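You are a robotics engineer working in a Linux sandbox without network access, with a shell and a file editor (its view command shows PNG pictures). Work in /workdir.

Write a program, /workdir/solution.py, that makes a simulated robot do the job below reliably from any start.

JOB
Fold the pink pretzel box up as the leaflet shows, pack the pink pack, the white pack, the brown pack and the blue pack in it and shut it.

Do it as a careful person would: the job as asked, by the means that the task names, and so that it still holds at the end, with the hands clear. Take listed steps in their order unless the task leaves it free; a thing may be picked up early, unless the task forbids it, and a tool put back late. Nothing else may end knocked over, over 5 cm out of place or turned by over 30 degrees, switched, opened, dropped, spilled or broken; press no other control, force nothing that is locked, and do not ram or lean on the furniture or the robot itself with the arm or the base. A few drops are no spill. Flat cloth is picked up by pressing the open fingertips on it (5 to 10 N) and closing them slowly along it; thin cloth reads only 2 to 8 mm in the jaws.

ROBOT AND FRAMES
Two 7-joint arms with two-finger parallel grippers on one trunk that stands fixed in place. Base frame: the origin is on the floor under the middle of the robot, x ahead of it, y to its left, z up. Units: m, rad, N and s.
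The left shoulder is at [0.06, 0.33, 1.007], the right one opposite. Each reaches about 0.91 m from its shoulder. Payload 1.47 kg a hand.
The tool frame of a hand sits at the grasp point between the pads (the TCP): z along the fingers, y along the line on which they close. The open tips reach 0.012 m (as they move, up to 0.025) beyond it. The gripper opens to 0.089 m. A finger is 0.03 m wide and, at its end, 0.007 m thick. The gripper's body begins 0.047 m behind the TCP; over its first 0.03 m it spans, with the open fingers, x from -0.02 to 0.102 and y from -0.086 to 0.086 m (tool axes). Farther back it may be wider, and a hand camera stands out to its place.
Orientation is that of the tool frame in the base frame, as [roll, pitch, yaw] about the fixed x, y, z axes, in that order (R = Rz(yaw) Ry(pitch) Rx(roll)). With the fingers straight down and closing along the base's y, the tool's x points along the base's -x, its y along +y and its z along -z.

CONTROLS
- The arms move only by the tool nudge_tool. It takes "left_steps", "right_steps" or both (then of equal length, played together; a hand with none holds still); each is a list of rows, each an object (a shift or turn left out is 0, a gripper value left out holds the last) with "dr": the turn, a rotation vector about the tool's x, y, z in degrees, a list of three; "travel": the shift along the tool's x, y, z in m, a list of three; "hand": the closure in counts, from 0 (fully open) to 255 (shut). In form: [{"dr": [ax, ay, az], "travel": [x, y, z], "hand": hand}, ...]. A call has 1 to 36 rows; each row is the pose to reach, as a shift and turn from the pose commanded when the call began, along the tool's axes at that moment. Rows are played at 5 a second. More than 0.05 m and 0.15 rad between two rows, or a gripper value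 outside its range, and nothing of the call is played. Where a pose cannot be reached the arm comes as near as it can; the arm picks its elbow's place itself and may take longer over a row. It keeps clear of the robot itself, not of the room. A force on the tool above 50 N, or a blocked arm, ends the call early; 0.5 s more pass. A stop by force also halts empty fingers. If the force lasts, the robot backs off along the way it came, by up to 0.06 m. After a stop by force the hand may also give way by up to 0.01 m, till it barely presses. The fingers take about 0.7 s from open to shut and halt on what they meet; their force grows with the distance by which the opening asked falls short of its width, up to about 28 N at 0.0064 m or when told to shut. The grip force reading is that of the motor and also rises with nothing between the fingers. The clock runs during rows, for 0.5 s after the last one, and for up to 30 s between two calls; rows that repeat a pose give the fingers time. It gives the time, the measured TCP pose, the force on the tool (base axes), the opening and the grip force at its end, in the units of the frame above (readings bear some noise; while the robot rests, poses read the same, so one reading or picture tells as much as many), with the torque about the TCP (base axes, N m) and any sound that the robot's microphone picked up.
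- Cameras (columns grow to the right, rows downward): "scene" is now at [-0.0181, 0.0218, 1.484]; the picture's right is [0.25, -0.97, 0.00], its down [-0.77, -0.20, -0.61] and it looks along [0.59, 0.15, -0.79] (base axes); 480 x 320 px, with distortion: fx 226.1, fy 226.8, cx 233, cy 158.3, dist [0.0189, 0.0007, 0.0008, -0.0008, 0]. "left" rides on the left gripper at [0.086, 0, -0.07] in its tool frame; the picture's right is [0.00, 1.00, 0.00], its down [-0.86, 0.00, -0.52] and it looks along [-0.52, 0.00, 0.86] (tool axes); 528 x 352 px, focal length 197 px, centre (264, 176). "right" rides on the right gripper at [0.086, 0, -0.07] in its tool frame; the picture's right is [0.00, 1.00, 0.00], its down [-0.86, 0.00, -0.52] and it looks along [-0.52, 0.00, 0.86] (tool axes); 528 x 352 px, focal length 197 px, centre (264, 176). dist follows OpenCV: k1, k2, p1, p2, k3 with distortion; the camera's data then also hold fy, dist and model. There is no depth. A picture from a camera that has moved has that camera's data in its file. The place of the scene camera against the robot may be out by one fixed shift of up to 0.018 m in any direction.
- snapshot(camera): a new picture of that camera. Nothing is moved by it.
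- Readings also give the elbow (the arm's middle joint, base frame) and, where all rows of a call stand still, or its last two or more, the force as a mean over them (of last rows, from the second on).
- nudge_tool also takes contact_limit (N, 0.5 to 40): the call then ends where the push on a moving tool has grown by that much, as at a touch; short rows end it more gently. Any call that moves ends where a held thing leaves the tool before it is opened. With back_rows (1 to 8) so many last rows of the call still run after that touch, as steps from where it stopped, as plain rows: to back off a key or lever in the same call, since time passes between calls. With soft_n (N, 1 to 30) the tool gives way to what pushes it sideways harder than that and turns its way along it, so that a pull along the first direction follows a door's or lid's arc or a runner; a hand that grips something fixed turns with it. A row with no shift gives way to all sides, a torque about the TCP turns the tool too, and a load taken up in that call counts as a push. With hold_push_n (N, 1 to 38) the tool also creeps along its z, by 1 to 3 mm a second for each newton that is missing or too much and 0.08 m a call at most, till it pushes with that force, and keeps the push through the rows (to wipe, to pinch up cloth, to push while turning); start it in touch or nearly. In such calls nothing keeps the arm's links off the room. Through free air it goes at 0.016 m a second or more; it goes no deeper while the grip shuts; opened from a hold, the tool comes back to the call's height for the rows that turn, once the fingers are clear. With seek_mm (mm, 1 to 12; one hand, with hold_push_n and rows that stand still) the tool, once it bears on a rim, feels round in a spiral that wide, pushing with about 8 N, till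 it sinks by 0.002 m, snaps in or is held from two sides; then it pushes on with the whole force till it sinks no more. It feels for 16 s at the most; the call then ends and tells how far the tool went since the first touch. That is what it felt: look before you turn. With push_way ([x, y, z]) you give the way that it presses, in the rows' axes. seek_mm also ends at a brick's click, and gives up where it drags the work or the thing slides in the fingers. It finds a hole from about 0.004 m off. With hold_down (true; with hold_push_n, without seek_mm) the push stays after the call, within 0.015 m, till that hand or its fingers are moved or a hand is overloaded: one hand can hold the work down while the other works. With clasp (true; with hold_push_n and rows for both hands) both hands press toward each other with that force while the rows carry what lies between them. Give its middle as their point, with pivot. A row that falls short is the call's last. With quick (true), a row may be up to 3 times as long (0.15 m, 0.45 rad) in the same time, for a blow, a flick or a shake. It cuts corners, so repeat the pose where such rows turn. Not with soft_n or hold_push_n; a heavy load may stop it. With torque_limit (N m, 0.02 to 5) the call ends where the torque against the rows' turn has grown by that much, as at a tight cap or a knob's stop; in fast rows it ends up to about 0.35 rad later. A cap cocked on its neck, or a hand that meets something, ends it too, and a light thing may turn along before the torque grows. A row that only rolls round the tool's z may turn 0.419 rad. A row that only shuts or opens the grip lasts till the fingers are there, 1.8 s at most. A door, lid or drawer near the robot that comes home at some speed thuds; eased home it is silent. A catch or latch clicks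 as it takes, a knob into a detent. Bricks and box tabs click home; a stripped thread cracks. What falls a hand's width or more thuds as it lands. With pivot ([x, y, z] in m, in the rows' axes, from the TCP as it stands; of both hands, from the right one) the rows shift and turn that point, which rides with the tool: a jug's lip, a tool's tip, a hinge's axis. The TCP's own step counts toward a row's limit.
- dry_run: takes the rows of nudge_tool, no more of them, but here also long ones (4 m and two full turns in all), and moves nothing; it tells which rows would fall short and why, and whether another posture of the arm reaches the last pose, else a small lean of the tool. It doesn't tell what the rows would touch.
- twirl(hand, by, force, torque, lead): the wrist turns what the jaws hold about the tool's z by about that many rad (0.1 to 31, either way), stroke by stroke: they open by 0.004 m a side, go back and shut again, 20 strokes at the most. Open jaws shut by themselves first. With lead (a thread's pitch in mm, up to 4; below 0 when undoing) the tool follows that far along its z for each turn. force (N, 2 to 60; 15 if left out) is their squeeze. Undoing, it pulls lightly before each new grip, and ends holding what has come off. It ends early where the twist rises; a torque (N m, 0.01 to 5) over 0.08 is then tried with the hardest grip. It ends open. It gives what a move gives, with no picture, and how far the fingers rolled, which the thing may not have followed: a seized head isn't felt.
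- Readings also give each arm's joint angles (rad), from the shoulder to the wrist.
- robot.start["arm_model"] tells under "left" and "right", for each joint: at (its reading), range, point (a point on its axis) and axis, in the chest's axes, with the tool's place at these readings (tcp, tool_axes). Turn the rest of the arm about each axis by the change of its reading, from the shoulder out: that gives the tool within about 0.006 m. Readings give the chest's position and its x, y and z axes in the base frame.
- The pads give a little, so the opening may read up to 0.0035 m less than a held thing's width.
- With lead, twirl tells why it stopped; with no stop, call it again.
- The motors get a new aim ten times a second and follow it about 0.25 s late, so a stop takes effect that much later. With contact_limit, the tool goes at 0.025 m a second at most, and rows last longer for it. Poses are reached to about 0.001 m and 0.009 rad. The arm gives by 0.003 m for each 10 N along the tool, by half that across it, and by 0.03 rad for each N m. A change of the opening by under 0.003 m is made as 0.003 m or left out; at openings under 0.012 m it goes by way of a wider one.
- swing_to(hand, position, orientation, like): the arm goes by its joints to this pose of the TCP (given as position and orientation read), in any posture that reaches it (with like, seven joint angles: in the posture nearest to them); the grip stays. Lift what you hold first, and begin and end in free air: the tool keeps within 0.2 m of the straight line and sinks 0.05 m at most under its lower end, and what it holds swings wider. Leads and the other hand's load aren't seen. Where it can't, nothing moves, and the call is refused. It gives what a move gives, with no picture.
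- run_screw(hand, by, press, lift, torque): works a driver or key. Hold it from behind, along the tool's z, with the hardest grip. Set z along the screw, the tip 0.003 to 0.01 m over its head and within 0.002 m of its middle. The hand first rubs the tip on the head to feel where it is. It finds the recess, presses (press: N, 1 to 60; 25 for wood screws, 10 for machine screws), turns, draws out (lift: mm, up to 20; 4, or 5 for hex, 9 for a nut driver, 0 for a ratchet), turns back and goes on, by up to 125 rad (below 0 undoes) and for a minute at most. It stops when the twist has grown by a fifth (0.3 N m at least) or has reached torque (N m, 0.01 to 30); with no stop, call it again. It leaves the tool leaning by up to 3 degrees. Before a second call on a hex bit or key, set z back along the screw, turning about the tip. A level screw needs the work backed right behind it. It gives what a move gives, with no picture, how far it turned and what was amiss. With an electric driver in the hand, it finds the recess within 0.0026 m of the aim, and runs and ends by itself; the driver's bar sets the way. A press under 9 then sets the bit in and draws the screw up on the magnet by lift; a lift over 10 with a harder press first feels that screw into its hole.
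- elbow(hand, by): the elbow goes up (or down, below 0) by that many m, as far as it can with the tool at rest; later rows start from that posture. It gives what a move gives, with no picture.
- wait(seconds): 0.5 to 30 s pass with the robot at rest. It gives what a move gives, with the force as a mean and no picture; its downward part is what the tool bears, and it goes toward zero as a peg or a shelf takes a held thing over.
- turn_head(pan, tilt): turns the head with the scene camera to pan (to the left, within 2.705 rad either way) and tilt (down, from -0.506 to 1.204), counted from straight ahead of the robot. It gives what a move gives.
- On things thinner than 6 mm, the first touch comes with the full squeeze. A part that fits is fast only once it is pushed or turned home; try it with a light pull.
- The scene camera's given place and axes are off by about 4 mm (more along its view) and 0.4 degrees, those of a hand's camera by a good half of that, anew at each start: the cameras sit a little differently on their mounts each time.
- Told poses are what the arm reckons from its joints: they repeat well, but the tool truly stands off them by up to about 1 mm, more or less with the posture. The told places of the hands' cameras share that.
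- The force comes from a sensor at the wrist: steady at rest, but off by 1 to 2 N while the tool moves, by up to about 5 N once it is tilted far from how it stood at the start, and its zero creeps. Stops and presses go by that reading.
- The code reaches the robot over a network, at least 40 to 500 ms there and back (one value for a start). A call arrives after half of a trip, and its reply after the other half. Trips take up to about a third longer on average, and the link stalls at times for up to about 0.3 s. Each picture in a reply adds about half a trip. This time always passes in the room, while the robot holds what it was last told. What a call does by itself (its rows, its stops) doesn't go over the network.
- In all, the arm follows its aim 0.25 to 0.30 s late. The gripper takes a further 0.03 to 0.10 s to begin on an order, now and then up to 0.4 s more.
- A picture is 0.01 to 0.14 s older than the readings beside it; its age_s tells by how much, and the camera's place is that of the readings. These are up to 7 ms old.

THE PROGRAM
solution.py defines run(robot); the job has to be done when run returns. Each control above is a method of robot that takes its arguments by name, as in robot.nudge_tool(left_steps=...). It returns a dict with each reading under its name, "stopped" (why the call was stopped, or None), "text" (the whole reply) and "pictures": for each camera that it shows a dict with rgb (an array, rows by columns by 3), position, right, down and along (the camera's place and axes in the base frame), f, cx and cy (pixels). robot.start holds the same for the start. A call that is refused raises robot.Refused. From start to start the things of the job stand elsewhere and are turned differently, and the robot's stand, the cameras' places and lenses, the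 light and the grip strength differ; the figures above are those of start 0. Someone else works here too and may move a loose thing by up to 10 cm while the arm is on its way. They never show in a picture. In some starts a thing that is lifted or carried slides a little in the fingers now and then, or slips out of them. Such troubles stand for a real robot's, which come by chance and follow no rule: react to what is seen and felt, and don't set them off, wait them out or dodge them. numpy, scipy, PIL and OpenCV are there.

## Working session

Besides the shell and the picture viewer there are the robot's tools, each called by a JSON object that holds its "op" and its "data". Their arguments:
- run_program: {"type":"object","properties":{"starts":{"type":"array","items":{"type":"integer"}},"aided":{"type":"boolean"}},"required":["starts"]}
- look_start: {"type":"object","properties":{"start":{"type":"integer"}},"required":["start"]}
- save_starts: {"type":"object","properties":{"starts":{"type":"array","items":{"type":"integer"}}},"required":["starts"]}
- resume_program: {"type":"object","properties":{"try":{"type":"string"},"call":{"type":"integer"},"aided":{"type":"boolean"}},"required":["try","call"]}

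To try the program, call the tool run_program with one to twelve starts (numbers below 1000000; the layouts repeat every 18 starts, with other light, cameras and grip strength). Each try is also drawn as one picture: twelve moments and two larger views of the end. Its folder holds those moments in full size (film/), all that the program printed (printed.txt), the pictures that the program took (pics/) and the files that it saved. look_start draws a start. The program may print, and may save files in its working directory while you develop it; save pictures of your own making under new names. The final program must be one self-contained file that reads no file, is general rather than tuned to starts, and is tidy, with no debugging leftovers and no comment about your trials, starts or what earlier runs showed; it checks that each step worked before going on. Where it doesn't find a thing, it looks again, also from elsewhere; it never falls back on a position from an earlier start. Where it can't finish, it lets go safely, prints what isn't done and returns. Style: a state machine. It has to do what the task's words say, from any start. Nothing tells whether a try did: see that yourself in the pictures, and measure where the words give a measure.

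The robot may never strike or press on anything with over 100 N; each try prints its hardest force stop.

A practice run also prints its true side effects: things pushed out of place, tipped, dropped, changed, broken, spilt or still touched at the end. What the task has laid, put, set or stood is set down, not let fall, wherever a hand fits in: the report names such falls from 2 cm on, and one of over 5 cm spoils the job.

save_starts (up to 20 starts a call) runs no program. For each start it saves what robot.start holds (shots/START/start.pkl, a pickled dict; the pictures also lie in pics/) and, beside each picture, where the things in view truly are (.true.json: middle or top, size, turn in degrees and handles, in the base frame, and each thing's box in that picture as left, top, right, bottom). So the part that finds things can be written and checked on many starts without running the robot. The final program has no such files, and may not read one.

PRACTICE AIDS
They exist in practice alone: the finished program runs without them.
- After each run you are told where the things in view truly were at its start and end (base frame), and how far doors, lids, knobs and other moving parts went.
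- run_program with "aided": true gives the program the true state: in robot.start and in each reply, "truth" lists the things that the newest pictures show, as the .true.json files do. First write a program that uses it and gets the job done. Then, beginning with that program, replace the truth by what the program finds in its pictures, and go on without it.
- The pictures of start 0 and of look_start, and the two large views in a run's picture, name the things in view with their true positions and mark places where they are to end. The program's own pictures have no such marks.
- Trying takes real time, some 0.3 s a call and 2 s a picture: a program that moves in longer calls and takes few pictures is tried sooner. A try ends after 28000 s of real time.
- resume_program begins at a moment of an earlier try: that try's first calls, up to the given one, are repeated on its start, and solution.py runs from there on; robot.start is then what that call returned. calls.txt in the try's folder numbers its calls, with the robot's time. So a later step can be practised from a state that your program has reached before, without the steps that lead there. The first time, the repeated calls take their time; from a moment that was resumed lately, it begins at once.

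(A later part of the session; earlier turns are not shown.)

{"op": "run_program", "data": {"starts": [0,10], "aided": true}}

```text
start 0: the program ran to its end; ended at 181 s after 97 calls; force stops 0; side effects: none; picture: runs/094_start0/film.png
truly, at the start (base frame, m): pink pretzel box middle [0.529, 0.304, 0.741], turned -11.0 degrees; pink pack middle [0.572, 0.051, 0.75], turned -117.0 degrees; pink pretzel box inside top [0.529, 0.305, 0.742], turned -11.0 degrees; white pack middle [0.582, -0.062, 0.75], turned 173.0 degrees; brown pack middle [0.721, 0.142, 0.75], turned 111.0 degrees; blue pack middle [0.457, -0.044, 0.75], turned -59.0 degrees; pink pretzel box left side middle [0.42, 0.324, 0.741], turned to -0.0 degrees (shut 90.0, open 0.0); pink pretzel box left front ear middle [0.4, 0.212, 0.741], turned to -0.0 degrees (shut 90.0, open 0.0); pink pretzel box left back ear middle [0.442, 0.436, 0.741], turned to 0.0 degrees (shut 90.0, open 0.0); pink pretzel box front wall middle [0.508, 0.191, 0.741], turned to -0.0 degrees (shut 90.0, open 0.0); pink pretzel box back wall middle [0.55, 0.416, 0.741], turned to -0.0 degrees (shut 90.0, open 0.0); pink pretzel box wall top middle [0.503, 0.163, 0.741], turned to -0.0 degrees (shut 90.0, open 0.0); pink pretzel box inner wall middle [0.498, 0.134, 0.741], turned to -0.0 degrees (shut 90.0, open 0.0); pink pretzel box right side middle [0.638, 0.284, 0.741], turned to -0.0 degrees (shut 90.0, open 0.0); pink pretzel box left lid wing middle [0.471, 0.547, 0.741], turned to 0.0 degrees (shut 90.0, open 0.0); pink pretzel box right front ear middle [0.617, 0.172, 0.741], turned to -0.0 degrees (shut 90.0, open 0.0)
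truly, at the end (base frame, m): pink pretzel box middle [0.529, 0.304, 0.741], turned -11.0 degrees; pink pack middle [0.475, -0.424, 0.75], turned -179.0 degrees; pink pretzel box inside top [0.529, 0.305, 0.742], turned -11.0 degrees; white pack middle [0.621, -0.424, 0.75], turned -179.0 degrees; brown pack middle [0.485, -0.564, 0.75], turned 90.0 degrees; blue pack middle [0.445, -0.215, 0.75], turned -91.0 degrees; pink pretzel box left back ear middle [0.442, 0.436, 0.741], turned to 0.0 degrees (shut 90.0, open 0.0); pink pretzel box left lid wing middle [0.471, 0.547, 0.741], turned to 0.0 degrees (shut 90.0, open 0.0); pink pretzel box back wall middle [0.55, 0.416, 0.741], turned to -0.0 degrees (shut 90.0, open 0.0); pink pretzel box left side middle [0.42, 0.324, 0.741], turned to -0.0 degrees (shut 90.0, open 0.0); pink pretzel box lid middle [0.57, 0.525, 0.741], turned to 0.0 degrees (shut 90.0, open 0.0); pink pretzel box right back ear middle [0.658, 0.395, 0.741], turned to 0.0 degrees (shut 90.0, open 0.0); pink pretzel box lid flap middle [0.59, 0.629, 0.741], turned to 0.0 degrees (shut 90.0, open 0.0); pink pretzel box left front ear middle [0.4, 0.212, 0.741], turned to -0.0 degrees (shut 90.0, open 0.0); white tray middle [0.61, -0.24, 0.75], turned -90.0 degrees; pink pretzel box right lid wing middle [0.671, 0.51, 0.741], turned to 0.0 degrees (shut 90.0, open 0.0)
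truly, parts that move: pink pretzel box left side turns from 90 (shut) to 0 (open) degrees: -0 at the start, -0 to -0 on the way, -0 at the end; pink pretzel box left front ear turns from 90 (shut) to 0 (open) degrees: -0 at the start, -0 to -0 on the way, -0 at the end; pink pretzel box left back ear turns from 90 (shut) to 0 (open) degrees: 0 at the start, 0 to 0 on the way, 0 at the end; pink pretzel box front wall turns from 90 (shut) to 0 (open) degrees: -0 at the start, -0 to -0 on the way, -0 at the end; pink pretzel box back wall turns from 90 (shut) to 0 (open) degrees: -0 at the start, -0 to -0 on the way, -0 at the end; pink pretzel box wall top turns from 90 (shut) to 0 (open) degrees: -0 at the start, -0 to -0 on the way, -0 at the end; pink pretzel box inner wall turns from 90 (shut) to 0 (open) degrees: -0 at the start, -0 to -0 on the way, -0 at the end; pink pretzel box right side turns from 90 (shut) to 0 (open) degrees: -0 at the start, -0 to -0 on the way, -0 at the end
Not done: the sides are not up, the ears are not in, the front wall is not up, the inner wall is not in its slots, the back wall is not up, the wings and the flap are not in, not every pack is in the box, the lid is not shut.

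start 10: the program ran to its end; ended at 169 s after 94 calls; force stops 0; side effects: none; picture: runs/094_start10/film.png
truly, at the start (base frame, m): pink pretzel box middle [0.629, 0.169, 0.741], turned -26.0 degrees; pink pack middle [0.518, -0.025, 0.752], turned 7.0 degrees; pink pretzel box inside top [0.629, 0.17, 0.742], turned -26.0 degrees; white pack middle [0.562, -0.132, 0.75], turned -93.0 degrees; brown pack middle [0.778, -0.045, 0.75], turned -6.0 degrees; blue pack middle [0.679, -0.076, 0.75], turned -123.0 degrees; pink pretzel box left side middle [0.529, 0.217, 0.741], turned to 0.0 degrees (shut 90.0, open 0.0); pink pretzel box left back ear middle [0.579, 0.319, 0.741], turned to 0.0 degrees (shut 90.0, open 0.0); pink pretzel box back wall middle [0.679, 0.271, 0.741], turned to -0.0 degrees (shut 90.0, open 0.0); pink pretzel box left front ear middle [0.479, 0.115, 0.741], turned to -0.0 degrees (shut 90.0, open 0.0); pink pretzel box front wall middle [0.578, 0.066, 0.741], turned to -0.0 degrees (shut 90.0, open 0.0); pink pretzel box right side middle [0.728, 0.12, 0.741], turned to -0.0 degrees (shut 90.0, open 0.0); pink pretzel box right back ear middle [0.777, 0.222, 0.741], turned to 0.0 degrees (shut 90.0, open 0.0); pink pretzel box left lid wing middle [0.637, 0.419, 0.741], turned to 0.0 degrees (shut 90.0, open 0.0); pink pretzel box lid middle [0.727, 0.371, 0.741], turned to 0.0 degrees (shut 90.0, open 0.0); pink pretzel box wall top middle [0.566, 0.04, 0.741], turned to -0.0 degrees (shut 90.0, open 0.0)
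truly, at the end (base frame, m): pink pretzel box middle [0.629, 0.169, 0.741], turned -26.0 degrees; pink pack middle [0.496, -0.26, 0.75], turned -88.0 degrees; pink pretzel box inside top [0.629, 0.17, 0.742], turned -26.0 degrees; white pack middle [0.525, -0.495, 0.75], turned -90.0 degrees; brown pack middle [0.5, -0.379, 0.75], turned 0.0 degrees; blue pack middle [0.68, -0.479, 0.75], turned -178.0 degrees; white tray middle [0.66, -0.29, 0.75], turned -90.0 degrees; pink pretzel box left back ear middle [0.579, 0.319, 0.741], turned to 0.0 degrees (shut 90.0, open 0.0); pink pretzel box left lid wing middle [0.637, 0.419, 0.741], turned to 0.0 degrees (shut 90.0, open 0.0); pink pretzel box left side middle [0.529, 0.217, 0.741], turned to -0.0 degrees (shut 90.0, open 0.0); pink pretzel box back wall middle [0.679, 0.271, 0.741], turned to -0.0 degrees (shut 90.0, open 0.0); pink pretzel box lid middle [0.727, 0.371, 0.741], turned to 0.0 degrees (shut 90.0, open 0.0); pink pretzel box inner wall middle [0.553, 0.014, 0.741], turned to -0.0 degrees (shut 90.0, open 0.0); pink pretzel box left front ear middle [0.479, 0.115, 0.741], turned to -0.0 degrees (shut 90.0, open 0.0); pink pretzel box wall top middle [0.566, 0.04, 0.741], turned to -0.0 degrees (shut 90.0, open 0.0); pink pretzel box lid flap middle [0.774, 0.466, 0.741], turned to 0.0 degrees (shut 90.0, open 0.0)
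truly, parts that move: pink pretzel box left side turns from 90 (shut) to 0 (open) degrees: 0 at the start, 0 to 0 on the way, -0 at the end; pink pretzel box left back ear turns from 90 (shut) to 0 (open) degrees: 0 at the start, 0 to 0 on the way, 0 at the end; pink pretzel box back wall turns from 90 (shut) to 0 (open) degrees: -0 at the start, -0 to -0 on the way, -0 at the end; pink pretzel box left front ear turns from 90 (shut) to 0 (open) degrees: -0 at the start, -0 to -0 on the way, -0 at the end; pink pretzel box front wall turns from 90 (shut) to 0 (open) degrees: -0 at the start, -0 to -0 on the way, 0 at the end; pink pretzel box right side turns from 90 (shut) to 0 (open) degrees: -0 at the start, -0 to -0 on the way, -0 at the end; pink pretzel box right back ear turns from 90 (shut) to 0 (open) degrees: 0 at the start, 0 to 0 on the way, 0 at the end; pink pretzel box left lid wing turns from 90 (shut) to 0 (open) degrees: 0 at the start, 0 to 0 on the way, 0 at the end
Not done: the sides are not up, the ears are not in, the front wall is not up, the inner wall is not in its slots, the back wall is not up, the wings and the flap are not in, not every pack is in the box, the lid is not shut.
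```

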